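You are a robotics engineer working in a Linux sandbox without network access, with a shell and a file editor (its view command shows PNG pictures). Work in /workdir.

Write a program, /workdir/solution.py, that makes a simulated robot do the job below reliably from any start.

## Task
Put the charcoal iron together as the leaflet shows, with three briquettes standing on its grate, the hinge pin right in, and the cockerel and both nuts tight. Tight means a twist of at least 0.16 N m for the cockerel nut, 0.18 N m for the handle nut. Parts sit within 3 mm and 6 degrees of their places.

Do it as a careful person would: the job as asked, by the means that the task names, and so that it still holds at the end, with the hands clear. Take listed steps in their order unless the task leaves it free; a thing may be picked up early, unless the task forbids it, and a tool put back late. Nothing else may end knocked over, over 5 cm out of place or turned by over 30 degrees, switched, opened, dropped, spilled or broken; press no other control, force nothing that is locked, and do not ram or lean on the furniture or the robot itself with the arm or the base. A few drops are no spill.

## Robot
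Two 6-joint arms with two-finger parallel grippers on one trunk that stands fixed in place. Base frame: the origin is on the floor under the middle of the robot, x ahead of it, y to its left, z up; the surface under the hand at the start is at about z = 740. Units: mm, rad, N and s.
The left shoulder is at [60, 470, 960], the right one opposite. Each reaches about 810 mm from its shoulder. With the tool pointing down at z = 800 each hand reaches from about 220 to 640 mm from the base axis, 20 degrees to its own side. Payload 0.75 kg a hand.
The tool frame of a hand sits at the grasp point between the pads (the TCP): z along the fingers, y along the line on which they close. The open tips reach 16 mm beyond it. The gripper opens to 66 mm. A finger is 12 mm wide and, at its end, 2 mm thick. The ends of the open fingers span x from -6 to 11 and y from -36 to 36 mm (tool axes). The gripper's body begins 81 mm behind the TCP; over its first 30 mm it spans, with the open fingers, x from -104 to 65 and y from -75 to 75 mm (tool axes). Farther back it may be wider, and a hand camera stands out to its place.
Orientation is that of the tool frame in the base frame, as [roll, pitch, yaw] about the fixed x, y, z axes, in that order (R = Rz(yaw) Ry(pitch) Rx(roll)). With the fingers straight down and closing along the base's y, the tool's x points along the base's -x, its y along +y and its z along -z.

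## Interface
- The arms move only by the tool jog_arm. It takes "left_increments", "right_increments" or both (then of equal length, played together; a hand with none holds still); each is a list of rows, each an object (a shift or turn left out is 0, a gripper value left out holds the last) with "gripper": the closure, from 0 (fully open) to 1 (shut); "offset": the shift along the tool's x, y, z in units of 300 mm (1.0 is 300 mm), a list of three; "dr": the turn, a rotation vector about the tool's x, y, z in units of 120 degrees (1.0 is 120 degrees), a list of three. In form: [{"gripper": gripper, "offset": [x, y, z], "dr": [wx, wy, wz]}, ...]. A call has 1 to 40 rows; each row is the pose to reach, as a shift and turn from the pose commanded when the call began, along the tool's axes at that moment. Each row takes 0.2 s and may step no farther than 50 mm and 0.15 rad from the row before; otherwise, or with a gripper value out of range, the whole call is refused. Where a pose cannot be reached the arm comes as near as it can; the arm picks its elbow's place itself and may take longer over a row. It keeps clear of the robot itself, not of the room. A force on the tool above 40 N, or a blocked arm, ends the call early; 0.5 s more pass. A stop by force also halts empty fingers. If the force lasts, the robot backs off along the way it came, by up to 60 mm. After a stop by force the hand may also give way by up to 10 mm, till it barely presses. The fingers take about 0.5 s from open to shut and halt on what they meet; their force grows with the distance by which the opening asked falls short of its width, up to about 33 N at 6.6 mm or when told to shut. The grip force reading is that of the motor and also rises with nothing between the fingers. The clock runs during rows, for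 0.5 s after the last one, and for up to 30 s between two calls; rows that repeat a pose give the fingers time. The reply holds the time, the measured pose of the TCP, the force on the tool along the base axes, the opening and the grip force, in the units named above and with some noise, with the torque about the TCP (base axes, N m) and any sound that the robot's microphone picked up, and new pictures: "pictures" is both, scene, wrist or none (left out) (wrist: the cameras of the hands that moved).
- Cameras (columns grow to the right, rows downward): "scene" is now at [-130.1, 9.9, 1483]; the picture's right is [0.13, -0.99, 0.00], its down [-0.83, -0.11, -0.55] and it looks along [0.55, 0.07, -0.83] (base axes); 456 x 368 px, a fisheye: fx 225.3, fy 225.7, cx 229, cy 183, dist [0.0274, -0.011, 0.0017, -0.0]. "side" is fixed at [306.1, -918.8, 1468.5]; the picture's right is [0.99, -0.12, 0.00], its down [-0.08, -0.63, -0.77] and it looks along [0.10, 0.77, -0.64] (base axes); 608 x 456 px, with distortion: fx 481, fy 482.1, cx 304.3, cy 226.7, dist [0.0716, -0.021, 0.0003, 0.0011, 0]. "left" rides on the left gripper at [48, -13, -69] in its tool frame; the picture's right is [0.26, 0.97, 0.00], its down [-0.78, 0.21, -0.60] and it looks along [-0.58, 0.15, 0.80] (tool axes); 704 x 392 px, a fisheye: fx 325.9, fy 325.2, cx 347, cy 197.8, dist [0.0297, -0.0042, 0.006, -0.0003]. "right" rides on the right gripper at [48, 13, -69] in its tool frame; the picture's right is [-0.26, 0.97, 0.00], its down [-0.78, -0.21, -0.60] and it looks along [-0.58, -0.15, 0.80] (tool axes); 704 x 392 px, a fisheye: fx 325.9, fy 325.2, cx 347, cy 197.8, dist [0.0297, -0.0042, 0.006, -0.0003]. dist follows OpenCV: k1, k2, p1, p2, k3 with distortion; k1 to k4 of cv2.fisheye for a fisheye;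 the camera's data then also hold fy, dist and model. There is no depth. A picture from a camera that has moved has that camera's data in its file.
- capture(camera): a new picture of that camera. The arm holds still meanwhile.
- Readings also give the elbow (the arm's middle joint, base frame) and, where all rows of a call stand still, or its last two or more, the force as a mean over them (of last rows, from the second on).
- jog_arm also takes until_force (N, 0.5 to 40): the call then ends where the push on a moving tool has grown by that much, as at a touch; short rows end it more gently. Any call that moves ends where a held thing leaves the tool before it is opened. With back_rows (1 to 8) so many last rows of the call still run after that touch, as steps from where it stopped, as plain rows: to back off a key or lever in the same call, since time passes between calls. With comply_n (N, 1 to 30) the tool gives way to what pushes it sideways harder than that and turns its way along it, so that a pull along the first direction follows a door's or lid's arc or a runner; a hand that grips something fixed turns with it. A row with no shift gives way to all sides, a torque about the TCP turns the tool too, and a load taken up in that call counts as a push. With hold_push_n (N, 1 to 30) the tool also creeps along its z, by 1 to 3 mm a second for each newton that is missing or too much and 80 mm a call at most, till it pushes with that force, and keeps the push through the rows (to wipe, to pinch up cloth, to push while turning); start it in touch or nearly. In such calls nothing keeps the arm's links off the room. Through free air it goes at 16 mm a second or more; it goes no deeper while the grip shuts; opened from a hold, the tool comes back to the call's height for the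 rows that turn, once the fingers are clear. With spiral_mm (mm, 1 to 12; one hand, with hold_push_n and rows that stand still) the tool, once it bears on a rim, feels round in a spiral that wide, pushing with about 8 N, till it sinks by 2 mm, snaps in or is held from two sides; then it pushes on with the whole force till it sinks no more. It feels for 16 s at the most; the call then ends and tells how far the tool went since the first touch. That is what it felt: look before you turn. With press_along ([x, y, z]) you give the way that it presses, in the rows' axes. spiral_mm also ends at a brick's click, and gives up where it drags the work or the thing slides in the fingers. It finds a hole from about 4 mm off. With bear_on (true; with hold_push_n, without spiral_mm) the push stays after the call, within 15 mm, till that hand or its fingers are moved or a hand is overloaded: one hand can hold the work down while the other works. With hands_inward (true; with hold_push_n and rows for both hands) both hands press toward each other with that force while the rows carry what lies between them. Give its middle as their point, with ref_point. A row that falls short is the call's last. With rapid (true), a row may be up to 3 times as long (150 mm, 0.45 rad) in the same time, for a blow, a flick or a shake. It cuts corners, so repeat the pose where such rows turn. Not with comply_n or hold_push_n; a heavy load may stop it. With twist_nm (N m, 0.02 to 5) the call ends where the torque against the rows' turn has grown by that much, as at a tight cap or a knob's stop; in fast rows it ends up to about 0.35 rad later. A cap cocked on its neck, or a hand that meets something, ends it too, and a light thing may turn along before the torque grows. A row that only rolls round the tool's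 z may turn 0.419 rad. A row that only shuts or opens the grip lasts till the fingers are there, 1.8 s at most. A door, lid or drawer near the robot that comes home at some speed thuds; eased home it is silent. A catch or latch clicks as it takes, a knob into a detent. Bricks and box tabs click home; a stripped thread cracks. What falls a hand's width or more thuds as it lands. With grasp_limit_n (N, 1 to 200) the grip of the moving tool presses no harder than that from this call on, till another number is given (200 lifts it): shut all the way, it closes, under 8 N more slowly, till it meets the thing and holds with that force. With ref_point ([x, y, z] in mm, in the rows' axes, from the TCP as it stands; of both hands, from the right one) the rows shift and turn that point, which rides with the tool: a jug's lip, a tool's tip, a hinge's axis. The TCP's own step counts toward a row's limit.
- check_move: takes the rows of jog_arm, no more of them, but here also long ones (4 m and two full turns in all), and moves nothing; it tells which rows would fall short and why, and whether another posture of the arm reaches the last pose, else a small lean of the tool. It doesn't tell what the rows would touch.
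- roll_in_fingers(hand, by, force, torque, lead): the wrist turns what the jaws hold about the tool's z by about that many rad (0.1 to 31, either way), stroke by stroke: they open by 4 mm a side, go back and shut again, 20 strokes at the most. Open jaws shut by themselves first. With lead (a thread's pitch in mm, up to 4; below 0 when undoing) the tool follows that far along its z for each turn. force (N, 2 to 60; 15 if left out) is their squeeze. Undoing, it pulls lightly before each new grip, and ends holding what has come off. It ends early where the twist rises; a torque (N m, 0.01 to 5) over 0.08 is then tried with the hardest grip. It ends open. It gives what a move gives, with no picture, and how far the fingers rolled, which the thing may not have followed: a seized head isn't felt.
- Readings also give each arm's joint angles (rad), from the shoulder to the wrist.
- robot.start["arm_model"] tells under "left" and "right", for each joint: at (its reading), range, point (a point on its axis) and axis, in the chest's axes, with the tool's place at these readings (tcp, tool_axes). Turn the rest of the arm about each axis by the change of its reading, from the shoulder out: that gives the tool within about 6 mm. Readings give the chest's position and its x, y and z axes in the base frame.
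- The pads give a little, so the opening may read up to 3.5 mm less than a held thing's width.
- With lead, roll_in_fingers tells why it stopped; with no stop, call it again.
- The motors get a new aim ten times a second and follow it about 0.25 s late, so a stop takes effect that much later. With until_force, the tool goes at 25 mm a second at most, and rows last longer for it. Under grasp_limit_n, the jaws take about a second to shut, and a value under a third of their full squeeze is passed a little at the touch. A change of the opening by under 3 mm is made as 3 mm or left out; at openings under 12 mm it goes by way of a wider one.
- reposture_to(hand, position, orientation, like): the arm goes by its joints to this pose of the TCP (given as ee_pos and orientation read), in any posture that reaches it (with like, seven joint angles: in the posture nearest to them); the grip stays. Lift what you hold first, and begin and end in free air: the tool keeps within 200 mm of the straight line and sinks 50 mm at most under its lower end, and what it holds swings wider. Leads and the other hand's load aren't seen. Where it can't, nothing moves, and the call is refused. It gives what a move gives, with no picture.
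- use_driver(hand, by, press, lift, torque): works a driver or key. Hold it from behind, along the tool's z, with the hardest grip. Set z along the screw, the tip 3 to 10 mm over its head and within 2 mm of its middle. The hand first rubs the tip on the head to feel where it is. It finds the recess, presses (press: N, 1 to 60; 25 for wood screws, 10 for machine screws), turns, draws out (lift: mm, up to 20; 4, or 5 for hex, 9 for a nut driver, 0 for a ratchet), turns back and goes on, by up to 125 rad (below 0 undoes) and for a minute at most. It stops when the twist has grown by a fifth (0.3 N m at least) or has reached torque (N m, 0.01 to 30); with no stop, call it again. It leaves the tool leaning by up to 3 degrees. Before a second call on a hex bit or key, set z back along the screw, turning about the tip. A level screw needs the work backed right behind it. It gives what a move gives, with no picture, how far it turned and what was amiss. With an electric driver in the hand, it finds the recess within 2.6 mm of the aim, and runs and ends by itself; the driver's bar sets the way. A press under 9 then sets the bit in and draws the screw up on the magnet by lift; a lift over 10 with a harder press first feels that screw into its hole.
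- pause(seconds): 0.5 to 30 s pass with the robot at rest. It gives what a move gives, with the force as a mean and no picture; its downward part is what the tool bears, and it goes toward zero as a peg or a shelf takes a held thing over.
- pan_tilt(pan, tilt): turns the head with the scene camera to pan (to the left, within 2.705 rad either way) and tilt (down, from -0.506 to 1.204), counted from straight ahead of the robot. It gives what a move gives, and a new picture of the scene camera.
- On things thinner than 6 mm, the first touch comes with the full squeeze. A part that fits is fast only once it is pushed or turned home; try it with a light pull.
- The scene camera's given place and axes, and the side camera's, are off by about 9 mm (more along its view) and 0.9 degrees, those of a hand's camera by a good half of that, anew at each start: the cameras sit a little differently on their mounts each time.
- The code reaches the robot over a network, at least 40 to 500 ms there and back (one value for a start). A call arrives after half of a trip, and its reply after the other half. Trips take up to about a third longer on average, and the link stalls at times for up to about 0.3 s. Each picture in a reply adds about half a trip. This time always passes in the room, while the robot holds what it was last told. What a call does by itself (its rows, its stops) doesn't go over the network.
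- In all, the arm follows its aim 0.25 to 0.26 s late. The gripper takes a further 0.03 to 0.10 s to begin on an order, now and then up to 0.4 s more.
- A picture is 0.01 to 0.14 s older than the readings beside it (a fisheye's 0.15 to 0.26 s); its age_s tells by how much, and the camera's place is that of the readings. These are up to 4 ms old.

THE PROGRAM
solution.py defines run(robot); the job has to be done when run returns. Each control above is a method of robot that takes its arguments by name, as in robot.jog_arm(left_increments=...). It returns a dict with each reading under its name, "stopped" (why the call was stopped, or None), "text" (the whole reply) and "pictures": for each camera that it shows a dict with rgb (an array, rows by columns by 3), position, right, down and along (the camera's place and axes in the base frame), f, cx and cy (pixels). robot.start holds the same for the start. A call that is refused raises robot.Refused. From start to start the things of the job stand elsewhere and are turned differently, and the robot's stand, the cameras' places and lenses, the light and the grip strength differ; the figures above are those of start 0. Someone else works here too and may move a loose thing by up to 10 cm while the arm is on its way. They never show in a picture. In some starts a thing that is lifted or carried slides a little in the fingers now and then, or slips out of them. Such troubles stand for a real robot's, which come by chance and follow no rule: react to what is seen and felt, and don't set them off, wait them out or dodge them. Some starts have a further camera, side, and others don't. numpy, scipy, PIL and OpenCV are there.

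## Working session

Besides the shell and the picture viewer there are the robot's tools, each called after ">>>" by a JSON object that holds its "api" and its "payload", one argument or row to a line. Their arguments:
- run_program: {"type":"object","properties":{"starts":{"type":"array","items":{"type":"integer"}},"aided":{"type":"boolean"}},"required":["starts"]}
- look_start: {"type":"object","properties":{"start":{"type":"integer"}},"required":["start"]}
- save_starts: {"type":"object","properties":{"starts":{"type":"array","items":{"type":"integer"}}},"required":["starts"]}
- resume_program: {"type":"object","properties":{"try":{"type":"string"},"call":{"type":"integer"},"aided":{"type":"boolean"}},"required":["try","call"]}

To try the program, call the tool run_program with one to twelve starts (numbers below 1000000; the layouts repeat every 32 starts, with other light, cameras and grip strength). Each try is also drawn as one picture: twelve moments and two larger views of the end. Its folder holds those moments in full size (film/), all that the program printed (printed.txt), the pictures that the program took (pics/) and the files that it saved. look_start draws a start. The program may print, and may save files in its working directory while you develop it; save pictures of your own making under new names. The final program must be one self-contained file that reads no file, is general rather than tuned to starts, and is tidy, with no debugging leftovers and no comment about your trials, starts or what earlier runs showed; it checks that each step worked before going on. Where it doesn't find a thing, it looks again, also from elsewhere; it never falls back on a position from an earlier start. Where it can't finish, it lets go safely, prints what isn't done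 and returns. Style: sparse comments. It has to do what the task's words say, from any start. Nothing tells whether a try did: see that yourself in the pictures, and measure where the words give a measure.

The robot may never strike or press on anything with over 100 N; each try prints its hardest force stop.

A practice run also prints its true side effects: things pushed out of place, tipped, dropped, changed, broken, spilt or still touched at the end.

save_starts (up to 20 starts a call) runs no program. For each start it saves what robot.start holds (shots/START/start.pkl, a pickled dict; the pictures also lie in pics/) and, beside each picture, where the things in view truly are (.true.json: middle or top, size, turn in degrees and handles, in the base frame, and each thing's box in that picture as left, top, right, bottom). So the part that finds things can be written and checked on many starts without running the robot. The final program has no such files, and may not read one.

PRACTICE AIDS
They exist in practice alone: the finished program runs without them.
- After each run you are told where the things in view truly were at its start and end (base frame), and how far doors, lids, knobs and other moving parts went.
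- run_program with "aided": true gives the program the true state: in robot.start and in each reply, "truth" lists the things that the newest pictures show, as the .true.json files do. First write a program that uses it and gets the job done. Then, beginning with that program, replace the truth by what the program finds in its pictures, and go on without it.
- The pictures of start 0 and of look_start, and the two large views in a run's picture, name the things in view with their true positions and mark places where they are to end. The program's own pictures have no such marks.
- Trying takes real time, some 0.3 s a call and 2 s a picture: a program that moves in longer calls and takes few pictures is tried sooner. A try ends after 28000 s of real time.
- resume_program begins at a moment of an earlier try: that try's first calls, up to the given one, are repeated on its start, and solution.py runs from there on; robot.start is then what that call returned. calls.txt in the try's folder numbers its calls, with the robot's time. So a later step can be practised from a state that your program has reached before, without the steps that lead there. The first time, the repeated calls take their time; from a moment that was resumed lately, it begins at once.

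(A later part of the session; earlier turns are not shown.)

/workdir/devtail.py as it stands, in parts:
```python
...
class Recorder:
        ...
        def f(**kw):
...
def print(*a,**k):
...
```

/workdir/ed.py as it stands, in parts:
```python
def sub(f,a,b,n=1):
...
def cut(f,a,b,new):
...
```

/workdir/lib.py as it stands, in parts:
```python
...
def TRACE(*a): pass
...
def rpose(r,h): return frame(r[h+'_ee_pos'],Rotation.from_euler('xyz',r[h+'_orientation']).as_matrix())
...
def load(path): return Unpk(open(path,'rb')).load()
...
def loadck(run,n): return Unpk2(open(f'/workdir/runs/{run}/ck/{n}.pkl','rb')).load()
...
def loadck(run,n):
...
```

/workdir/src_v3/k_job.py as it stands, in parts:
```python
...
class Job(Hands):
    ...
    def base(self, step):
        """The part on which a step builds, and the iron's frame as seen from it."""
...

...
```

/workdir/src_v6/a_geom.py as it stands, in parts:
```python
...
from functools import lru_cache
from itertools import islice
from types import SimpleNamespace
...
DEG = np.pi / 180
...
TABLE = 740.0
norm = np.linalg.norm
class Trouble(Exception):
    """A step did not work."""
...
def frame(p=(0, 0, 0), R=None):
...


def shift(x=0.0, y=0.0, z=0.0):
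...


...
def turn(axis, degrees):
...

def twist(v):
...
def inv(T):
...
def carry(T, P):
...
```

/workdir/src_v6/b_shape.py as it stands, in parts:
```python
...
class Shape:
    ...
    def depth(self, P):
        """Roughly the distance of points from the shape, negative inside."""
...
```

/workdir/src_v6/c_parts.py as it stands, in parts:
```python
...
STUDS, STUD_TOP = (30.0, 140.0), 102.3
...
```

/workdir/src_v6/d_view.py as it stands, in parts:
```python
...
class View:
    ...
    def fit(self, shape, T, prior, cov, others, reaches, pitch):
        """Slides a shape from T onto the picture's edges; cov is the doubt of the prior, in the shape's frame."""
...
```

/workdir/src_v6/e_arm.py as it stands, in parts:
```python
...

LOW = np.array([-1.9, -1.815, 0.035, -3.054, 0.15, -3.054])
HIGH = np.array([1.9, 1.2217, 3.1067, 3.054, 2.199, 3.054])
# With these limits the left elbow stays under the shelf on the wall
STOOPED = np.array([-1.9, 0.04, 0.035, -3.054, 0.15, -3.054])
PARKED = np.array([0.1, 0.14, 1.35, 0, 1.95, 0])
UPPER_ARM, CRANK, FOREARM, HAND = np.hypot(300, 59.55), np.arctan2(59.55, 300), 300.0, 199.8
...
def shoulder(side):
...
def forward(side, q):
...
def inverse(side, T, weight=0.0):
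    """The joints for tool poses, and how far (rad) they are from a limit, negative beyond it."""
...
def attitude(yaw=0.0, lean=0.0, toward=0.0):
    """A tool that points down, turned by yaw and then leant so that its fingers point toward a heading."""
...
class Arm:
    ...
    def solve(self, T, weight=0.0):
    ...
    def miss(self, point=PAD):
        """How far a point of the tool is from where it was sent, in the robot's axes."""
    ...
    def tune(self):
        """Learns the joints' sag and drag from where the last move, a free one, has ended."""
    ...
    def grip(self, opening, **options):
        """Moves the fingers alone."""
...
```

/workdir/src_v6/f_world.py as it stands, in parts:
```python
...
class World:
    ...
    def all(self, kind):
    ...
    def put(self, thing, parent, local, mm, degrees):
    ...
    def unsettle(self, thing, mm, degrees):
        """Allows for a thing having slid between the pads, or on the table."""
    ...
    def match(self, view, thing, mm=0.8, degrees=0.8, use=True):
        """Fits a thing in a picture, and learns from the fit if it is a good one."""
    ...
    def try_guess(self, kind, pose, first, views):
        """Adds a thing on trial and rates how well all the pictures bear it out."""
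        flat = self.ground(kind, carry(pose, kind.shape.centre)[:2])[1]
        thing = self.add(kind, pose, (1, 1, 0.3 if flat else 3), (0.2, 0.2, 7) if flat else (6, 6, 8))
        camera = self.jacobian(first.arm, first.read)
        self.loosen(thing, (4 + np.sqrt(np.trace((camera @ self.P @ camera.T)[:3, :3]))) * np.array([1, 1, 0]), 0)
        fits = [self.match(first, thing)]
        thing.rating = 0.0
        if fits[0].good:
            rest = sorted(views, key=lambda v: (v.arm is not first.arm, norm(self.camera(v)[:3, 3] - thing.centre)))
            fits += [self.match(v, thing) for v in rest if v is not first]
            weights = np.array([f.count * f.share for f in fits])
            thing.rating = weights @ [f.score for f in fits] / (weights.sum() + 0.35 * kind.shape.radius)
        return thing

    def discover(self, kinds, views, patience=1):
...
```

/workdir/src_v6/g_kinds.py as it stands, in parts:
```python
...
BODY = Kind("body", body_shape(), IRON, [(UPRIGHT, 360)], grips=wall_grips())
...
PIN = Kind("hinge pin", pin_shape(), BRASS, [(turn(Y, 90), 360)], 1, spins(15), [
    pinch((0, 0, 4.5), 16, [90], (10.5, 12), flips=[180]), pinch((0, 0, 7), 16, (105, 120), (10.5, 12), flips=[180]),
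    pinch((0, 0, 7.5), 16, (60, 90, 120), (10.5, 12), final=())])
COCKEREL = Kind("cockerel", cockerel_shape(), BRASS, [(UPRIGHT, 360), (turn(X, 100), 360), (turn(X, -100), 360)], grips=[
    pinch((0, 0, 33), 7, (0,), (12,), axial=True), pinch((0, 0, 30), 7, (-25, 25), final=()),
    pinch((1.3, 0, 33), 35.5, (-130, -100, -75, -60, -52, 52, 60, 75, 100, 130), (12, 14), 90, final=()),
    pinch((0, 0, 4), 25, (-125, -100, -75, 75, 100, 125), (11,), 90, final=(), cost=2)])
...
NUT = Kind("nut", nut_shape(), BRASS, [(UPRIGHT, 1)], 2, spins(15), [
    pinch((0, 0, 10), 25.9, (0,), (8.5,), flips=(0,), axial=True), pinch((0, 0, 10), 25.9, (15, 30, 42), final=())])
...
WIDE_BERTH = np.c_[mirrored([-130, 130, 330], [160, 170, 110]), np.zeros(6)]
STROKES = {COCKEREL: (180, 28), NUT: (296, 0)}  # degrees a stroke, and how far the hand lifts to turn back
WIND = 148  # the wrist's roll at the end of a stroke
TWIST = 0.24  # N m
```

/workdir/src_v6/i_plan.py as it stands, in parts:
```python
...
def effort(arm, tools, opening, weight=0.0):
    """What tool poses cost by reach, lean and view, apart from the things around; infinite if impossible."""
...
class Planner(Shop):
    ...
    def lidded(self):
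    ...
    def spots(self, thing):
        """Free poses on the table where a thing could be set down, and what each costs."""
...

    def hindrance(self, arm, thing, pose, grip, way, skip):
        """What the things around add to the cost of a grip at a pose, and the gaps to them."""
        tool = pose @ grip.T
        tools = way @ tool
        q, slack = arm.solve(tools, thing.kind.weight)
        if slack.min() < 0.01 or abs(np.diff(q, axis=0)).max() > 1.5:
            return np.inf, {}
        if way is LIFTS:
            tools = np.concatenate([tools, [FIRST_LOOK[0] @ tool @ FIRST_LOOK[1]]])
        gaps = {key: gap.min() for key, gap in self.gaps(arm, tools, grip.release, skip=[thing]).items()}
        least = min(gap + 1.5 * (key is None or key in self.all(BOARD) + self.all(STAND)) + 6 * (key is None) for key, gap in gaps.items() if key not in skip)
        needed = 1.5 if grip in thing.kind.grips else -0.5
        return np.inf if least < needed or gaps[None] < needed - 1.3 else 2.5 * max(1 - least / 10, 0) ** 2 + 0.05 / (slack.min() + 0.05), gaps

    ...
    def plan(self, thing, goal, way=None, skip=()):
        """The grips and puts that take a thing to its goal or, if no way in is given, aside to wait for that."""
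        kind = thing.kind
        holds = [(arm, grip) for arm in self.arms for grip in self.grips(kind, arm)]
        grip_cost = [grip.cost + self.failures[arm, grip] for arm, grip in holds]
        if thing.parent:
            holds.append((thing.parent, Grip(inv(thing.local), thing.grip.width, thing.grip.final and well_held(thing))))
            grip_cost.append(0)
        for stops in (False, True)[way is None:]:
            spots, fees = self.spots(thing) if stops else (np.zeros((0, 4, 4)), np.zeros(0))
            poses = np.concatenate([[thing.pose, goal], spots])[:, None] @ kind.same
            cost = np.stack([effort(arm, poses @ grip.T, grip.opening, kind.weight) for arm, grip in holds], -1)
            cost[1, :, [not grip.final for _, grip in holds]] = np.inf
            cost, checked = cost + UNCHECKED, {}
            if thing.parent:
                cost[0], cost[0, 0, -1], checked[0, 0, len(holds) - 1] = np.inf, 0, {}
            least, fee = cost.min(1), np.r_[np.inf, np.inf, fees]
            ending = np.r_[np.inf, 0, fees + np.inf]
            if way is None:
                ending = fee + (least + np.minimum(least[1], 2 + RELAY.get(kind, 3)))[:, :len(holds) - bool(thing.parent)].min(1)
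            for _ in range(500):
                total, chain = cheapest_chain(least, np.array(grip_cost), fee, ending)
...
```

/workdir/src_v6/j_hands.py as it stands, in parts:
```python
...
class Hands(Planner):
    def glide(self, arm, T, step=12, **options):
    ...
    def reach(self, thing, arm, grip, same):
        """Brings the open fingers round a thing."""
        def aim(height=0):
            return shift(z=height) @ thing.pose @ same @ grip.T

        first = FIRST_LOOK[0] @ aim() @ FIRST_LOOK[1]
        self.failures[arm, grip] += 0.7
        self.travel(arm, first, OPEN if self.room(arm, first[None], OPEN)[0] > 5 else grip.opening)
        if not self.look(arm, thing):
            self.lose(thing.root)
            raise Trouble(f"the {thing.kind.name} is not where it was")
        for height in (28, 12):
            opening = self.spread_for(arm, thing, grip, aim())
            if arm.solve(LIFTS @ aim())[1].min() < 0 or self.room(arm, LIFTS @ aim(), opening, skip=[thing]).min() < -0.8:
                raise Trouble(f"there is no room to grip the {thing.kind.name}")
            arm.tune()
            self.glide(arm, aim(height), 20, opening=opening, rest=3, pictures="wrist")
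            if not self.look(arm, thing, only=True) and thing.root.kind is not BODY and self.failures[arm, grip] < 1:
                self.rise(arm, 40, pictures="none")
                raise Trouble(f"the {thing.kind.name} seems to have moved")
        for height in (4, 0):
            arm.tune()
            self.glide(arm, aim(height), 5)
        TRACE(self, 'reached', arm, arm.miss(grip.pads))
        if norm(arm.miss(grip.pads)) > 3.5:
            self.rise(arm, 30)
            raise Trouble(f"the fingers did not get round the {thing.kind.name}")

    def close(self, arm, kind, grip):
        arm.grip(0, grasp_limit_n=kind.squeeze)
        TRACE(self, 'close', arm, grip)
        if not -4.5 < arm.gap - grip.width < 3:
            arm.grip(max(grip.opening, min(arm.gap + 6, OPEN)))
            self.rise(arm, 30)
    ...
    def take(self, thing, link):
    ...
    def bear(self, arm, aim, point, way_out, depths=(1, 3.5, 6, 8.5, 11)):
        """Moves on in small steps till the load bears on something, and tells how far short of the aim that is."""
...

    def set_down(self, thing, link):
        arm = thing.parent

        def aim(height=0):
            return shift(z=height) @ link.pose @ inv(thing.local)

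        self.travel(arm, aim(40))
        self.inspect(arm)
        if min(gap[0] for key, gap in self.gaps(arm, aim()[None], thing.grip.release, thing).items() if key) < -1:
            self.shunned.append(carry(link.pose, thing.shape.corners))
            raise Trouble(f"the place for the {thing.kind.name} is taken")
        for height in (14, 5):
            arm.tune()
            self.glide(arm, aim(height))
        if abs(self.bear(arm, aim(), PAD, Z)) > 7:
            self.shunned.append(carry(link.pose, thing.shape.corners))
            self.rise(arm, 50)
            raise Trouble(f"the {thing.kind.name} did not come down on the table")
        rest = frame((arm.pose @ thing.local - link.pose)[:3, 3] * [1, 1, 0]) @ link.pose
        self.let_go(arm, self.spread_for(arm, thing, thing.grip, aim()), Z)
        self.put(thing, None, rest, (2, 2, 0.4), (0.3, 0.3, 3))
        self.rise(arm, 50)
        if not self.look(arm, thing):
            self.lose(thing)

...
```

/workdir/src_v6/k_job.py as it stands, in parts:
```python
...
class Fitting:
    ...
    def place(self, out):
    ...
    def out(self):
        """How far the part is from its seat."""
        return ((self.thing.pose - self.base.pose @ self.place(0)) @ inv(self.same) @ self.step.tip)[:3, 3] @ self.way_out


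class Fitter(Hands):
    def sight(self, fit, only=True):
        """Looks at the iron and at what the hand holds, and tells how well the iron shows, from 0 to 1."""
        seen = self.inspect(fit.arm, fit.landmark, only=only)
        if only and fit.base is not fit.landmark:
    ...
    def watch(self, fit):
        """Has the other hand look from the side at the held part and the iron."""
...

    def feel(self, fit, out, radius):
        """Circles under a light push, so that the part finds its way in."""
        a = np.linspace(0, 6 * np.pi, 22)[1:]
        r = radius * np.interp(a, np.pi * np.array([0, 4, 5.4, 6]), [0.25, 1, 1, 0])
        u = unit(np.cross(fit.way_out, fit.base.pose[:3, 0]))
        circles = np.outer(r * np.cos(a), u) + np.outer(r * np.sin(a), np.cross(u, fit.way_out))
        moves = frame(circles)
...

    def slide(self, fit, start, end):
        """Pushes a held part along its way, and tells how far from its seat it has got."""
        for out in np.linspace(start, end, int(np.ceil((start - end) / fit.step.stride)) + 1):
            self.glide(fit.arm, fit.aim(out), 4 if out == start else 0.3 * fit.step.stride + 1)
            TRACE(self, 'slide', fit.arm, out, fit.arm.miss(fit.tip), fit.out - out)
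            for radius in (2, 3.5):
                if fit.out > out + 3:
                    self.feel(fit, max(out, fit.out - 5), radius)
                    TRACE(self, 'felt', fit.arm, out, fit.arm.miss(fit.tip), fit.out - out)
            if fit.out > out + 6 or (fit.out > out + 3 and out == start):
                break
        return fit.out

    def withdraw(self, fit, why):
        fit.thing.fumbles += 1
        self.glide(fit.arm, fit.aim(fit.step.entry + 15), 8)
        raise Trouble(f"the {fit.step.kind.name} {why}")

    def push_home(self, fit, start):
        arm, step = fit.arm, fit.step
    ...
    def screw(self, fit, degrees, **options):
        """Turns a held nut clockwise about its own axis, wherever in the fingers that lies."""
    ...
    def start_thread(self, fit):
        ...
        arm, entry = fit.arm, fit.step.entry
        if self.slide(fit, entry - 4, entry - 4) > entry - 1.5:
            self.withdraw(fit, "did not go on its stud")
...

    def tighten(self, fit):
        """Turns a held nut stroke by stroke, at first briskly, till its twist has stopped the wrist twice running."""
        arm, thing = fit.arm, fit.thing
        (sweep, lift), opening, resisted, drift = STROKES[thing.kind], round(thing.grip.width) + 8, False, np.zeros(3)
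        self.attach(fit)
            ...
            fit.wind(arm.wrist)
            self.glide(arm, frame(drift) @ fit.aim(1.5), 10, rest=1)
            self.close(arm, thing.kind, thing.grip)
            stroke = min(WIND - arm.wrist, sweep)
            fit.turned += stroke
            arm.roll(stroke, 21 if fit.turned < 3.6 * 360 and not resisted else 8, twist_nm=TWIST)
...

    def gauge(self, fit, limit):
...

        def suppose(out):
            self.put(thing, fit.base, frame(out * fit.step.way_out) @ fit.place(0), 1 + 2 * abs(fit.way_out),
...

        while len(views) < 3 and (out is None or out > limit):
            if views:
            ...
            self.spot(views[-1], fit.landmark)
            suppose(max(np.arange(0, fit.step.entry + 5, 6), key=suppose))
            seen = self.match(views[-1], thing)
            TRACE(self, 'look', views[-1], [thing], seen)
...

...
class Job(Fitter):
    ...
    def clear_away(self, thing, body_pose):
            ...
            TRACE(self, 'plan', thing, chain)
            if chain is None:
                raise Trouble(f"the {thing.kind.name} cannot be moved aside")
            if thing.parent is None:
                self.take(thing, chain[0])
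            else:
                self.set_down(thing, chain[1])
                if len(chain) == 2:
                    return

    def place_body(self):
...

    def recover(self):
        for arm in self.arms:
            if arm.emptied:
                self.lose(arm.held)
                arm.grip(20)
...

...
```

```bash
cd /workdir && export OMP_NUM_THREADS=1 && python3 - <<'E'
from ed import *
sub('e','LOW = np.array([-1.9, -1.815, 0.035, -3.054, 0.15, -3.054])','LOW = np.array([-1.9, -1.815, 0.035, -3.054, 0.25, -3.054])')
sub('e','HIGH = np.array([1.9, 1.2217,','HIGH = np.array([1.9, 1.16,')
sub('e','STOOPED = np.array([-1.9, 0.04, 0.035, -3.054, 0.15, -3.054])','STOOPED = np.r_[LOW[0], 0.04, LOW[2:]]')
cut('k','        arm.tune()\n        if fit.thing.fumbles or','    def feel(','''        arm.tune()
        if fit.thing.fumbles or fit.step.kind is PIN:
            self.watch(fit)
        self.line_up(fit, entry + 3)

    def line_up(self, fit, out):
        """Comes to rest short of the seat, and does so anew till the soft joints stand where they should."""
        arm = fit.arm
        for _ in range(4):
            self.glide(arm, fit.aim(out), 4)
            arm.tune()
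            TRACE(self, 'approach', arm, arm.miss(fit.tip))
            if fit.astray < 1.1 and abs(fit.out - out) < 2:
                return
            self.glide(arm, fit.aim(out + 6), 4)
            arm.tune()

''')
sub('k','''        return ((self.thing.pose - self.base.pose @ self.place(0)) @ inv(self.same) @ self.step.tip)[:3, 3] @ self.way_out
''','''        return ((self.thing.pose - self.base.pose @ self.place(0)) @ inv(self.same) @ self.step.tip)[:3, 3] @ self.way_out

    @property
    def astray(self):
        """How far the held part is to the side of where it was sent."""
        return norm(np.cross(self.arm.miss(self.tip), self.way_out))
''')
cut('k','    def slide(','    def withdraw(','''    def slide(self, fit, start, end):
        """Pushes a held part along its way, at first by a short step, and tells how far from its seat it has got."""
        step, arm = fit.step, fit.arm
        second = max(start - min(step.stride, 4), end)
        for out in [start, *np.linspace(second, end, int(np.ceil((second - end) / step.stride)) + 1)]:
            self.glide(arm, fit.aim(out), 4 if out >= second else 0.3 * step.stride + 1)
            TRACE(self, 'slide', arm, out, arm.miss(fit.tip), fit.out - out)
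            for radius in (2, 3.5):
                if fit.out > out + 3:
                    self.feel(fit, max(out, fit.out - 5), radius)
                    self.glide(arm, fit.aim(max(out, fit.out - 5)), 4)
                    TRACE(self, 'felt', arm, out, arm.miss(fit.tip), fit.out - out)
            if fit.astray > 5 and step.kind is not PIN:
                self.withdraw(fit, "went astray")
            if fit.out > out + 6 or (fit.out > out + 3.5 and out == second):
                break
        return fit.out

''')
cut('k','''        if self.slide(fit, entry - 4, entry - 4)''','    def tighten(','''        for radius in (0, 2, 3.5):
            if radius:
                self.feel(fit, fit.out - 5, radius)
            self.bear(arm, fit.aim(entry - 4), fit.tip, Z, np.arange(0, entry, 2.5))
            if fit.out < entry - 2:
                break
        else:
            self.withdraw(fit, "did not go on its stud")
        self.screw(fit, 2 * WIND, twist_nm=TWIST)
        cocked, out, there = arm.halted, fit.out, arm.pose
        self.glide(arm, shift(z=4.5) @ there, 3)
        TRACE(self, 'pulled', arm, cocked, out, fit.out - out)
        if cocked or fit.out > out + 2.2:
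            self.screw(fit, -WIND - arm.wrist)
            self.withdraw(fit, "did not catch on its thread")
        self.glide(arm, shift(z=-1) @ there, 3)

''')
sub('k','''(sweep, lift), opening, resisted, drift = STROKES[thing.kind], round(thing.grip.width) + 8, False, np.zeros(3)''',
 '''(sweep, lift, opening), resisted, drift = STROKES[thing.kind], False, np.zeros(3)''')
sub('k','''            self.glide(arm, frame(drift) @ fit.aim(1.5), 10, rest=1)
''','''            self.glide(arm, frame(drift) @ fit.aim(1.5), 10, rest=1)
            if arm.miss()[2] < -9:
                break
''')
sub('g','''STROKES = {COCKEREL: (180, 28), NUT: (296, 0)}  # degrees a stroke, and how far the hand lifts to turn back''',
 '''STROKES = {COCKEREL: (180, 28, 25), NUT: (296, 0, 34)}  # degrees a stroke; the hand's lift and opening to turn back''')
# gauge: cockerel's turn
cut('k','        def suppose(out):','        while len(views) < 3','''        def suppose(guess):
            out, fit.same = guess
            self.put(thing, fit.base, frame(out * fit.step.way_out) @ fit.place(0), 1 + 2 * abs(fit.way_out),
                     (1.5, 1.5, 6 if thing.kind in STROKES else 1.5))
            seen = self.match(views[-1], thing, use=False)
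            return seen.good * seen.score * seen.count / (seen.count + 30) - 0.04 * (out > 0)

''')
sub('k','''            suppose(max(np.arange(0, fit.step.entry + 5, 6), key=suppose))
''','''            turns = turn(Z, np.arange(0, 360 if thing.kind is COCKEREL and len(views) > 1 else 1, 15)) @ fit.same
            suppose(max(product(np.arange(0, fit.step.entry + 5, 6), turns), key=suppose))
''')
sub('a','import islice','import islice, product')
sub('k','''    def recover(self):
''','''    def recover(self):
        for body in self.all(BODY):
            self.unsettle(body, 2, 1.5)
''')
# phantoms
sub('f','''            thing.rating = weights @ [f.score for f in fits] / (weights.sum() + 0.35 * kind.shape.radius)
''','''            thing.rating = weights @ [f.score for f in fits] / (weights.sum() + 0.35 * kind.shape.radius)
            thing.rating *= all(t.shape.depth(carry(inv(t.pose), [thing.centre]))[0] > 0 for t in self.things if t is not thing)
''')
# last resort
sub('i','''    def hindrance(self''','''    def anywhere(self, thing):
        """A pose low over a free spot, for a thing that is held so that it cannot be stood on the table."""
        arm = thing.parent
        places = np.unique(carry(self.spots(thing)[0], thing.shape.centre)[:, :2].round(-1), axis=0)
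        height = TABLE + 1 + max(16, carry(thing.local, thing.shape.corners)[:, 2].max())
        tools = (shift(*places.T, height)[:, None] @ attitude(np.arange(0, 360, 45))).reshape(-1, 4, 4)
        tools = tools[np.argsort(effort(arm, tools, arm.gap, arm.weight))[:150]]
        gaps = self.gaps(arm, tools, arm.gap + 10, thing)
        return tools[np.minimum(np.min([gap for key, gap in gaps.items() if key], 0), 20).argmax()] @ thing.local

    def hindrance(self''')
sub('j','''    def set_down(self, thing, link):''','''    def set_down(self, thing, pose):''')
sub('j','link.pose','pose',0)
sub('k','''            if chain is None:
                raise Trouble(f"the {thing.kind.name} cannot be moved aside")
            if thing.parent is None:
                self.take(thing, chain[0])
            else:
                self.set_down(thing, chain[1])
                if len(chain) == 2:
                    return
''','''            if thing.parent:
                self.set_down(thing, chain[1].pose if chain else self.anywhere(thing))
                if not chain or len(chain) == 2 or thing not in self.things:
                    return
            elif chain:
                self.take(thing, chain[0])
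            else:
                raise Trouble(f"the {thing.kind.name} cannot be moved aside")
''')
sub('k','self.set_down(thing, chain[1])','self.set_down(thing, chain[1].pose)')
E
grep -n "link" src/j_hands.py; cat > t_any.py <<'E'
exec(open('/workdir/lib.py').read())
w=loadck('029_start140',745)
t=[a.held for a in w.arms if a.held][0];T=w.anywhere(t);print(T, t.parent.solve(T@inv(t.local)))
E
python3 t_any.py; sed -n 60,140p lib.py
```

```text
65:    def take(self, thing, link):
66:        self.grasp(thing, link.arm, link.grip, link.same)
67:        self.rise(link.arm, 55)
68:        self.inspect(link.arm)
69:        self.failures[link.arm, link.grip] -= 0.7
[[  -0.49    0.84    0.24  519.32]
 [  -0.87   -0.5     0.   -480.13]
 [   0.12   -0.21    0.97  754.14]
 [   0.      0.      0.      1.  ]] (array([-0.02,  0.68,  1.61, -0.  ,  0.85, -0.02]), np.float64(0.4782828884017576))
        if isinstance(o,Grip) and id(o) in GRIPID: return 'G',GRIPID[id(o)]
class Unpk(pickle.Unpickler):
    def find_class(s,m,n): return globals()[n] if n in('Job','Planner','Arm','Thing','Grip') else Job if n=='Dry' else super().find_class(m,n)
    def persistent_load(s,p):
        K={k.name:k for k in KINDS}
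        return K[p[1]] if p[0]=='K' else K[p[1]].shape if p[0]=='S' else K[p[1][0]].grips[p[1][1]] if p[0]=='G' else None
KINDS=[k for f in FAMILIES for k in f]+[STAND,LEAFLET]
GRIPID={id(g):(k.name,i) for k in KINDS for i,g in enumerate(k.grips)}
def dump(w,path):
    for a in w.arms: a.reply=dict(a.reply,pictures={})
    Pk(open(path,'wb')).dump(w)
def why(w,t,pose=None,way=None,top=6):
    pose=t.pose if pose is None else pose;k=t.kind;rows=[]
    for arm in w.arms:
        for g in w.grips(k,arm):
            if way is not None and not g.final: continue
            c=effort(arm,pose@k.same@g.T,g.opening,k.weight)
            for s in np.argsort(c)[:24]:
                if np.isfinite(c[s]):
                    e,gaps=w.hindrance(arm,t,pose@k.same[s],g,LIFTS if way is None else way,())
                    worst=sorted(gaps.items(),key=lambda x:x[1])[:2]
                    rows.append((c[s]+e if np.isfinite(e) else 99-min(gaps.values(),default=-50),f"{arm.name[0]} g{k.grips.index(g)} w{g.width} lean{angle((pose@k.same[s]@g.T)[:3,2],-Z):.0f} c{c[s]:.1f} e{e:.1f} "+' '.join(f"{'table' if o is None else 'platform' if o is PLATFORM else o.kind.name}{v:.1f}" for o,v in worst)))
    print(' ',k.name,carry(pose,k.shape.centre).round(),len(rows),'options');[print('    ',r[1]) for r in sorted(rows)[:top]]
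def load(path): return Unpk(open(path,'rb')).load()
def topview(w,extra=(),z=.6):
    im=cv2.cvtColor(np.uint8(150+100*(w.inland>0)),cv2.COLOR_GRAY2BGR);im=cv2.resize(im,None,fx=3*z,fy=3*z)
    px=lambda P:np.int32(cell_of(P)*3*z)
    for t in w.things: cv2.fillConvexPoly(im,cv2.convexHull(px(carry(t.pose,t.shape.corners))),[(60,60,60),(200,120,0),(0,170,220),(0,0,200),(130,180,230),(255,255,255)][t.kind.tone]) if t.kind in FIXED else 0
    for t in w.things: cv2.fillConvexPoly(im,cv2.convexHull(px(carry(t.pose,t.shape.corners))),[(60,60,60),(200,120,0),(0,170,220),(0,0,200),(130,180,230),(255,255,255)][t.kind.tone]) if t.kind not in FIXED else 0
    for P,c in extra: cv2.polylines(im,[cv2.convexHull(px(P))],True,c,1)
    return im.transpose(1,0,2)[::-1,::-1][:,int(120*z):-int(120*z)].copy()
class Unpk2(Unpk):
    def persistent_load(s,p): return globals()[p[1]] if p[0]=='C' else KINDS[[k.name for k in KINDS].index(p[1][0])].grips[0] if p[0]=='G' else super().persistent_load(p)
def loadck(run,n): return Unpk2(open(f'/workdir/runs/{run}/ck/{n}.pkl','rb')).load()
def rectify(v,T,xs,ys,z,k=8):
    x,y=np.meshgrid(np.arange(xs[0],xs[1],1/k),np.arange(ys[1],ys[0],-1/k));uv=v.project(carry(T,np.dstack([x,y,0*x+z]).reshape(-1,3))).reshape(*x.shape,2)
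    im=cv2.remap(gam(v.rgb)[...,::-1].copy(),np.float32(uv),None,cv2.INTER_CUBIC)
    for a in range(int(np.ceil(xs[0]/10))*10,xs[1],10): cv2.line(im,((a-xs[0])*k,0),((a-xs[0])*k,12),(0,0,255));cv2.putText(im,str(a),((a-xs[0])*k+2,24),0,.45,(0,0,255))
    for a in range(int(np.ceil(ys[0]/10))*10,ys[1],10): cv2.line(im,(0,(ys[1]-a)*k),(12,(ys[1]-a)*k),(0,0,255));cv2.putText(im,str(a),(14,(ys[1]-a)*k),0,.45,(0,0,255))
    return im
class Unpk3(Unpk2):
    def persistent_load(s,p): return STEPS[p[1]] if p[0]=='T' else [k for k in KINDS if k.name==p[1][0]][0].grips[p[1][1]] if p[0]=='G' else super().persistent_load(p)
    def find_class(s,m,n): return globals()[n] if n=='Fitting' else super().find_class(m,n)
def loadck(run,n):
    w=Unpk3(open(f'/workdir/runs/{run}/ck/{n}.pkl','rb')).load();w.__dict__.setdefault('screens',[]);return w
def cks(run): return sorted(int(os.path.basename(f)[:-4]) for f in glob.glob(f'/workdir/runs/{run}/ck/*.pkl'))
def pictures(w,L,a,b):
    "yields (n,arm) with the logged reply taken, for the calls a<n<=b that have a picture"
    for l in L:
        if a<l['n']<=b:
            r=with_rgb(l)
            for arm in w.arms: arm.take(r)
            for k in r['pictures']:
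                if k in('left','right'): yield l['n'],w.arms[k=='right']
```

```bash
cd /workdir && export OMP_NUM_THREADS=1 && (python3 dry.py 6,30 2 v | cut -c1-1500) & (cd /workdir; export OMP_NUM_THREADS=1; python3 dry.py 20,12 2 v | cut -c1-1500); wait
```

```text
6 FAIL at 12 sim1092 calls470 cpu61 {'put lid': 1, 'put handle': 1, 'drag': 4, 'put briquette': 2, 'put long sleeve': 1, 'watch': 1, 'put cockerel': 3} [('hin', 200, 45)]
    lid:l0 l0 | lid:l0 l0 | handl:l15 l15 | handl:l15 l15 | D459,134,158 | D398,127,79 | shutt:r35 r55 | shutt:r35 r55 | grate:l0 l0 | grate:l0 l0 | briqu:l15 l15 | briqu:l15 l15 | briqu:l30 l30 l0 l0 | briqu:l30 l30 l0 l0 | briqu:l0 l0 | briqu:l0 l0 | briqu:l30 l30 l0 l0 | briqu:l30 l30 l0 l0 | briqu:l0 l0 | briqu:l0 l0 | lid:l0 l0 | lid:l0 l0 | long :r0 r0 | long :r0 r0 | D369,3,78 | D379,-3,77 | hinge:r0 r15 | hinge:r0 r15 | cocke:r0 r0 r48 r52 r25 r25 l0 l0 | cocke:r0 r0 r48 r52 r25 r25 l0 l0 | cocke:r48 r52 r25 r25 l0 l0 | cocke:r48 r52 r25 r25 l0 l0 | cocke:r25 r25 l0 l0 | cocke:r25 r25 l0 l0 | cocke:l0 l0 | cocke:l0 l0 | short:r15 r15 | short:r15 r15 | short:r15 r15 | short:r15 r15 | shiel:NONE | lost | RAKE | shiel:r15 r15 | shiel:r15 r15 | long :r0 r0 | long :r0 r0 | long :NONE | !!no way was found to bring the long sleeve to its seat | long :NONE | !!no way was found to bring the long sleeve to its seat | long :NONE | !!no way was found to bring the long sleeve to its seat
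30 OK sim1388 calls584 cpu58 {'put handle': 1, 'drag': 3, 'put shutter': 1, 'put briquette': 1, 'put long sleeve': 2, 'put cockerel': 2, 'put short sleeve': 2, 'put nut': 2} 
    handl:l0 l0 | handl:l0 l0 | D466,127,80 | D428,154,37 | shutt:r0 r0 r45 r45 | shutt:r0 r0 r45 r45 | shutt:r45 r45 | shutt:r45 r45 | grate:l15 l15 | grate:l15 l15 | briqu:l0 l0 | briqu:l0 l0 | briqu:l0 l0 | briqu:l0 l0 | briqu:l30 l30 l0 l0 | briqu:l30 l30 l0 l0 | briqu:l0 l0 | briqu:l0 l0 | lid:l0 l0 | lid:l0 l0 | long :l15 l15 | long :l15 l15 | D382,58,34 | hinge:r0 r15 | hinge:r0 r15 | cocke:r40 r60 r25 r25 l0 l0 | cocke:r40 r60 r25 r25 l0 l0 | cocke:r25 r25 l0 l0 | cocke:r25 r25 l0 l0 | cocke:l0 l0 | cocke:l0 l0 | short:r15 r15 | short:r15 r15 | short:r15 r15 l30 l30 l0 l0 | short:r15 r15 l30 l30 l0 l0 | short:l30 l30 l0 l0 | short:l30 l30 l0 l0 | short:l0 l0 | short:l0 l0 | shiel:r15 r15 | shiel:r15 r15 | long :l15 l15 | long :l15 l15 | long :r45 r45 l15 l15 | long :r45 r45 l15 l15 | long :l15 l15 | long :l15 l15 | handl:l0 l0 | handl:l0 l0 | nut:r0 r0 | nut:r0 r0 | nut:r30 r30 l30 l30 l0 l0 | nut:r30 r30 l30 l30 l0 l0 | nut:l30 l30 l0 l0 | nut:l30 l30 l0 l0 | nut:l0 l0 | nut:l0 l0
20 FAIL at 10 sim1019 calls432 cpu62 {'put handle': 1, 'drag': 4, 'put shutter': 1, 'put briquette': 1, 'put short sleeve': 3, 'watch': 1, 'put cockerel': 3} [('hin', 192, 49)]
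    handl:l15 l15 | handl:l15 l15 | D446,79,22 | D409,118,59 | D416,127,69 | shutt:r0 r0 r35 r55 | shutt:r0 r0 r35 r55 | shutt:r35 r55 | shutt:r35 r55 | grate:l0 l0 | grate:l0 l0 | briqu:l0 l0 | briqu:l0 l0 | briqu:l0 l0 | briqu:l0 l0 | briqu:l30 l30 l0 l0 | briqu:l30 l30 l0 l0 | briqu:l0 l0 | briqu:l0 l0 | lid:l0 l0 | lid:l0 l0 | short:r15 r15 | short:r15 r15 | D378,33,68 | hinge:r0 r15 | hinge:r0 r15 | cocke:r25 r25 r40 r60 l25 l25 l0 l0 | cocke:r25 r25 r40 r60 l25 l25 l0 l0 | cocke:r40 r60 l25 l25 l0 l0 | cocke:r40 r60 l25 l25 l0 l0 | cocke:l25 l25 l0 l0 | cocke:l25 l25 l0 l0 | cocke:l0 l0 | cocke:l0 l0 | short:r15 r15 | short:r15 r15 | short:r30 r30 l30 l30 l0 l0 | short:r30 r30 l30 l30 l0 l0 | short:l30 l30 l0 l0 | short:l30 l30 l0 l0 | short:l0 l0 | short:l0 l0 | shiel:NONE | !!the shield is out of reach | shiel:NONE | !!the shield is out of reach | shiel:NONE | !!the shield is out of reach
12 OK sim1364 calls579 cpu58 {'put short sleeve': 1, 'drag': 5, 'put briquette': 3, 'put handle': 1, 'put long sleeve': 2, 'watch': 1, 'put cockerel': 2} [('hin', 200, 36)]
    short:l15 l15 | short:l15 l15 | D469,101,84 | D416,130,86 | shutt:r35 r55 | shutt:r35 r55 | grate:l0 l0 | grate:l0 l0 | briqu:l30 l30 l0 l0 | briqu:l30 l30 l0 l0 | briqu:l0 l0 | briqu:l0 l0 | briqu:l15 l15 l0 l0 | briqu:l15 l15 l0 l0 | briqu:l0 l0 | briqu:l0 l0 | briqu:l30 l30 l0 l0 | briqu:l30 l30 l0 l0 | briqu:l0 l0 | briqu:l0 l0 | lid:l0 l0 | lid:l0 l0 | handl:r30 r30 | handl:r30 r30 | long :r0 r0 | long :r0 r0 | long :r0 r0 | long :r0 r0 | D366,2,83 | D359,-53,84 | D370,-65,86 | hinge:r0 r15 | hinge:r0 r15 | cocke:r10 r0 r40 r60 l0 l0 | cocke:r10 r0 r40 r60 l0 l0 | cocke:r40 r60 l0 l0 | cocke:r40 r60 l0 l0 | cocke:l0 l0 | cocke:l0 l0 | short:r15 r15 | short:r15 r15 | short:l15 l15 | short:l15 l15 | shiel:NONE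 | lost | RAKE | shiel:r15 r15 | shiel:r15 r15 | long :r0 r0 | long :r0 r0 | long :r15 r15 | long :r15 r15 | handl:r0 r0 | handl:r0 r0 | nut:r0 r0 | nut:r0 r0 | nut:r0 r0 | nut:r0 r0
```

```bash
cd /workdir && python3 - <<'E'
exec(open('lib.py').read())
w=loadck('029_start140',440);a=w.arms[1];T=forward(1,a.aim)
L=pickle.load(open('runs/029_start140/log.pkl','rb'))
np.set_printoptions(precision=3)
print(L[0]['reply']['arm_model']['right'] if 0 else [ (j['range']) for j in L[0]['reply']['arm_model']['right']['joints']] if 'joints' in L[0]['reply']['arm_model']['right'] else L[0]['reply']['arm_model']['right'].keys())
for l in L:
    if 440<l['n']<=448:
        r=l['kw']['right_increments'][-1];T=T@twist(np.r_[np.array(r['offset'])*300,np.array(r['dr'])*120*DEG])
        print(l['n'],inverse(1,T)[0],inverse(1,rpose(l['reply'],'right'))[0],(T-rpose(l['reply'],'right'))[:3,3].round(1),l['reply']['text'].split('\n')[-1][:150] if 'chest' not in l['reply']['text'].split('\n')[-1] else '')
print([l['reply']['text'][-400:] for l in L if l['n']==445])
E
```

```text
dict_keys(['at', 'range', 'point', 'axis', 'slides', 'tcp', 'tool_axes'])
441 [ 0.569  0.689  1.277  0.206  0.79  -0.703] [ 0.568  0.697  1.301  0.206  0.789 -0.708] [ 6.2  4.7 12.8] head pan, tilt: [0.131, 1.018]
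442 [ 0.837  1.091  0.876  1.038  0.198 -1.105] [ 0.838  1.094  0.907  1.065  0.199 -1.135] [ 5.6  4.2 15.6] head pan, tilt: [0.131, 1.018]
443 [ 0.86   1.163  0.757  0.46   0.245 -0.58 ] [ 0.858  1.167  0.786  0.471  0.243 -0.595] [ 3.5  5.6 15.2] head pan, tilt: [0.131, 1.018]
444 [ 0.861  1.184  0.747  0.481  0.229 -0.603] [ 0.857  1.18   0.773  0.506  0.233 -0.63 ] [2.5 4.7 8.8] head pan, tilt: [0.131, 1.018]
445 [ 0.861  1.198  0.74   0.492  0.223 -0.614] [ 0.858  1.189  0.752  0.506  0.229 -0.63 ] [ 0.4  1.8 -0.8] head pan, tilt: [0.131, 1.018]
446 [ 0.861  1.204  0.751  0.494  0.221 -0.615] [ 0.858  1.189  0.752  0.481  0.224 -0.605] [ -2.8  -0.1 -10.4] head pan, tilt: [0.131, 1.018]
447 [ 0.861  1.061  0.792  0.399  0.287 -0.517] [ 0.862  1.102  0.811  0.399  0.276 -0.517] [ 4.6  5.6 37.6] head pan, tilt: [0.131, 1.018]
448 [ 1.321  1.007  0.993 -1.086  0.761  1.479] [ 1.323  1.012  1.019 -1.075  0.764  1.477] [ 3.8  7.3 14.4] head pan, tilt: [0.131, 1.018]
["_gap: 35.9\nright_gripper_force: 29.8\nright_joint angles: [0.859, 1.189, 0.0, 0.75, 0.501, 0.232, -0.627]\nright_elbow: [257.1, -243.2, 1017.1]\nright joints allow a turn about the tool's z of: [3.665, -2.443]\nthe right forearm leant on something, up to 15 N\nchest position: [-0.1, -0.2, 959.9]\nchest axes: [[1.0, 0.0, 0.0003], [0.0, 1.0, 0.0001], [-0.0003, -0.0001, 1.0]]\nhead pan, tilt: [0.131, 1.018]"]
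```

```bash
cd /workdir && python3 - <<'E'
import pickle,glob,re,os
from collections import Counter
C=Counter()
for run in sorted(glob.glob('runs/0[12][0-9]_*')):
    if not os.path.exists(run+'/log.pkl'): continue
    for l in pickle.load(open(run+'/log.pkl','rb')):
        for line in l['reply'].get('text','').split('\n'):
            if re.match(r'(time|left_|right_|chest|head pan|left joints allow|right joints allow)',line): continue
            k=re.sub(r'-?\d+\.?\d*','#',line)[:110];C[k]+=1
            if 'lean' in line or 'struck' in line or 'touch' in line: print(run[5:],l['n'],line[:100])
for k,v in C.most_common(): print(v,k)
E
```

```text
Traceback (most recent call last):
  File "<stdin>", line 7, in <module>
KeyError: 'reply'
```

```bash
cd /workdir && cat > msgs.py <<'E'
import pickle,glob,re,os,sys
from collections import Counter
C=Counter()
for run in sorted(glob.glob('runs/'+sys.argv[1])):
    if not os.path.exists(run+'/log.pkl'): continue
    for l in pickle.load(open(run+'/log.pkl','rb')):
        if 'reply' not in l: break
        for line in l['reply'].get('text','').split('\n'):
            if re.match(r'(time|left_|right_|chest|head pan|left joints allow|right joints allow)',line): continue
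            k=re.sub(r'-?\d+\.?\d*','#',line)[:130];C[k]+=1
            if re.search('lean|struck|touch|thud|sound|hear|crack|reach|held thing|limit',line): print(run[5:],l.get('n'),line[:130])
if len(sys.argv)>2:
    for k,v in C.most_common(): print(v,k)
E
python3 msgs.py '0[12][0-9]_*' 1 | tail -70
```

```text
012_start18 7 the left upper arm leant on something, up to 44 N
012_start18 9 the left upper arm leant on something, up to 46 N
012_start18 10 the left upper arm leant on something, up to 23 N
012_start18 11 the left upper arm leant on something, up to 17 N
012_start18 12 the left upper arm leant on something, up to 19 N
012_start18 16 the left upper arm leant on something, up to 25 N
012_start18 17 the left upper arm leant on something, up to 32 N
012_start18 18 the left upper arm leant on something, up to 20 N
012_start18 19 the left upper arm leant on something, up to 10 N
012_start18 20 the left upper arm leant on something, up to 11 N
012_start18 21 the left upper arm leant on something, up to 28 N
012_start18 22 the left upper arm leant on something, up to 27 N
012_start18 23 the left upper arm leant on something, up to 18 N
012_start18 24 the left upper arm leant on something, up to 15 N
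012_start18 25 the left upper arm leant on something, up to 13 N
012_start18 26 the left upper arm leant on something, up to 10 N
013_start12 96 heard: thud, thud
013_start12 97 heard: thud, thud
013_start18 4 the left upper arm leant on something, up to 31 N
013_start18 5 the left upper arm leant on something, up to 6 N
013_start18 6 the left upper arm leant on something, up to 43 N
013_start18 7 the left upper arm leant on something, up to 5 N
013_start18 8 the left upper arm leant on something, up to 39 N
013_start18 9 the left upper arm leant on something, up to 5 N
013_start18 10 the left upper arm leant on something, up to 12 N
013_start18 18 the left upper arm leant on something, up to 31 N
016_start12 251 stopped in row 4 (right hand): the held thing left the tool; the commanded pose is now the measured one
019_start18 378 stopped in row 11 (left hand): the force on the tool passed its limit at 40 N (the readings are from after the stop); the commande
019_start18 381 stopped in row 10 (left hand): the force on the tool passed its limit at 40 N (the readings are from after the stop); the commande
019_start18 384 stopped in row 10 (left hand): the force on the tool passed its limit at 40 N (the readings are from after the stop); the commande
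019_start18 387 stopped in row 10 (left hand): the force on the tool passed its limit at 40 N (the readings are from after the stop); the commande
019_start18 390 stopped in row 11 (left hand): the force on the tool passed its limit at 40 N (the readings are from after the stop); the commande
019_start18 393 stopped in row 10 (left hand): the force on the tool passed its limit at 40 N (the readings are from after the stop); the commande
020_start18 378 stopped in row 6 (left hand): the force on the tool passed its limit at 40 N (the readings are from after the stop); the commanded
020_start18 381 stopped in row 6 (left hand): the force on the tool passed its limit at 40 N (the readings are from after the stop); the commanded
020_start18 384 stopped in row 6 (left hand): the force on the tool passed its limit at 40 N (the readings are from after the stop); the commanded
020_start18 387 stopped in row 5 (left hand): the force on the tool passed its limit at 40 N (the readings are from after the stop); the commanded
020_start18 390 stopped in row 5 (left hand): the force on the tool passed its limit at 40 N (the readings are from after the stop); the commanded
020_start18 393 stopped in row 6 (left hand): the force on the tool passed its limit at 40 N (the readings are from after the stop); the commanded
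021_start18 378 stopped in row 5 (left hand): the force on the tool passed its limit at 40 N (the readings are from after the stop); the commanded
021_start18 381 stopped in row 5 (left hand): the force on the tool passed its limit at 40 N (the readings are from after the stop); the commanded
021_start18 384 stopped in row 5 (left hand): the force on the tool passed its limit at 40 N (the readings are from after the stop); the commanded
021_start18 387 stopped in row 4 (left hand): the force on the tool passed its limit at 40 N (the readings are from after the stop); the commanded
021_start18 390 stopped in row 4 (left hand): the force on the tool passed its limit at 40 N (the readings are from after the stop); the commanded
021_start18 393 stopped in row 4 (left hand): the force on the tool passed its limit at 40 N (the readings are from after the stop); the commanded
021_start18 396 stopped in row 4 (left hand): the force on the tool passed its limit at 40 N (the readings are from after the stop); the commanded
021_start18 399 stopped in row 4 (left hand): the force on the tool passed its limit at 40 N (the readings are from after the stop); the commanded
022_start18 389 stopped in row 4 (left hand): the force on the tool passed its limit at 40 N (the readings are from after the stop); the commanded
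026_start18 655 right hand out of reach, approached as far as the arm can: row 1 (row 1: the arm can't take that pose from this posture; short by 
028_start100 231 stopped in row 3 (left hand): the held thing left the tool; the commanded pose is now the measured one
029_start132 437 stopped in row 1 (right hand): the force on the tool passed its limit at 40 N (the readings are from after the stop); the commande
029_start140 444 the right forearm leant on something, up to 7 N
029_start140 445 the right forearm leant on something, up to 15 N
029_start140 446 the right forearm leant on something, up to 20 N
029_start140 447 the right forearm leant on something, up to 20 N
449 stops so far: #, the hardest at # N
37 stops so far: #
35 hardest press of base, trunk or arm so far: # N
26 the left upper arm leant on something, up to # N
22 stopped in row # (right hand): the torque grew by the amount asked; the commanded pose is now the measured one
21 stopped in row # (left hand): the force on the tool passed its limit at # N (the readings are from after the stop); the commanded 
9 stopped in row # (left hand): the torque grew by the amount asked; the commanded pose is now the measured one
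8 stopped in row # (left hand): the arm was blocked (upper arm on something outside); the commanded pose is now the measured one
4 taken
4 the right forearm leant on something, up to # N
2 heard: thud, thud
1 stopped in row # (right hand): the held thing left the tool; the commanded pose is now the measured one
1 right hand out of reach, approached as far as the arm can: row # (row #: the arm can't take that pose from this posture; short by 
1 stopped in row # (left hand): the held thing left the tool; the commanded pose is now the measured one
1 stopped in row # (right hand): the force on the tool passed its limit at # N (the readings are from after the stop); the commanded
```

```bash
cd /workdir && python3 - <<'E'
exec(open('lib.py').read())
w=loadck('029_start140',440);a=w.arms[1];lid=w.lidded()
L=pickle.load(open('runs/029_start140/log.pkl','rb'))
for l in L:
    if 441<l['n']<=446:
        a.take(l['reply']);q=a.joints/DEG;e=carry(frame(shoulder(1))@turn(Z,q[0])@turn(Y,q[1]),[59.55,0,300]);wr=carry(a.pose,-HAND*Z)
        t=np.linspace(0,1,301);P=wr+np.outer(t,e-wr)
        for x in STUDS:
            s=carry(lid.pose,[x,0,STUD_TOP]);d=norm(P-s,axis=1);print(l['n'],x,d.min().round(1),t[d.argmin()]*300,P[d.argmin()]-s,end=' | ')
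        print()
E
```

```text
442 30.0 37.0 83.0 [13.75  8.63 33.27] | 442 140.0 86.1 16.0 [ 66.55 -54.38   5.22] | 
443 30.0 29.2 98.0 [ 3.54 11.47 26.63] | 443 140.0 75.0 28.0 [ 57.98 -47.64   0.37] | 
444 30.0 25.9 100.00000000000001 [ 2.96 10.53 23.45] | 444 140.0 75.3 30.0 [ 57.41 -48.6   -2.83] | 
445 30.0 26.3 102.00000000000001 [ 2.4  10.44 23.99] | 445 140.0 74.8 31.000000000000004 [ 57.62 -47.68  -1.82] | 
446 30.0 26.5 102.00000000000001 [ 2.34 10.52 24.16] | 446 140.0 74.7 31.000000000000004 [ 57.55 -47.58  -1.63] | 
```

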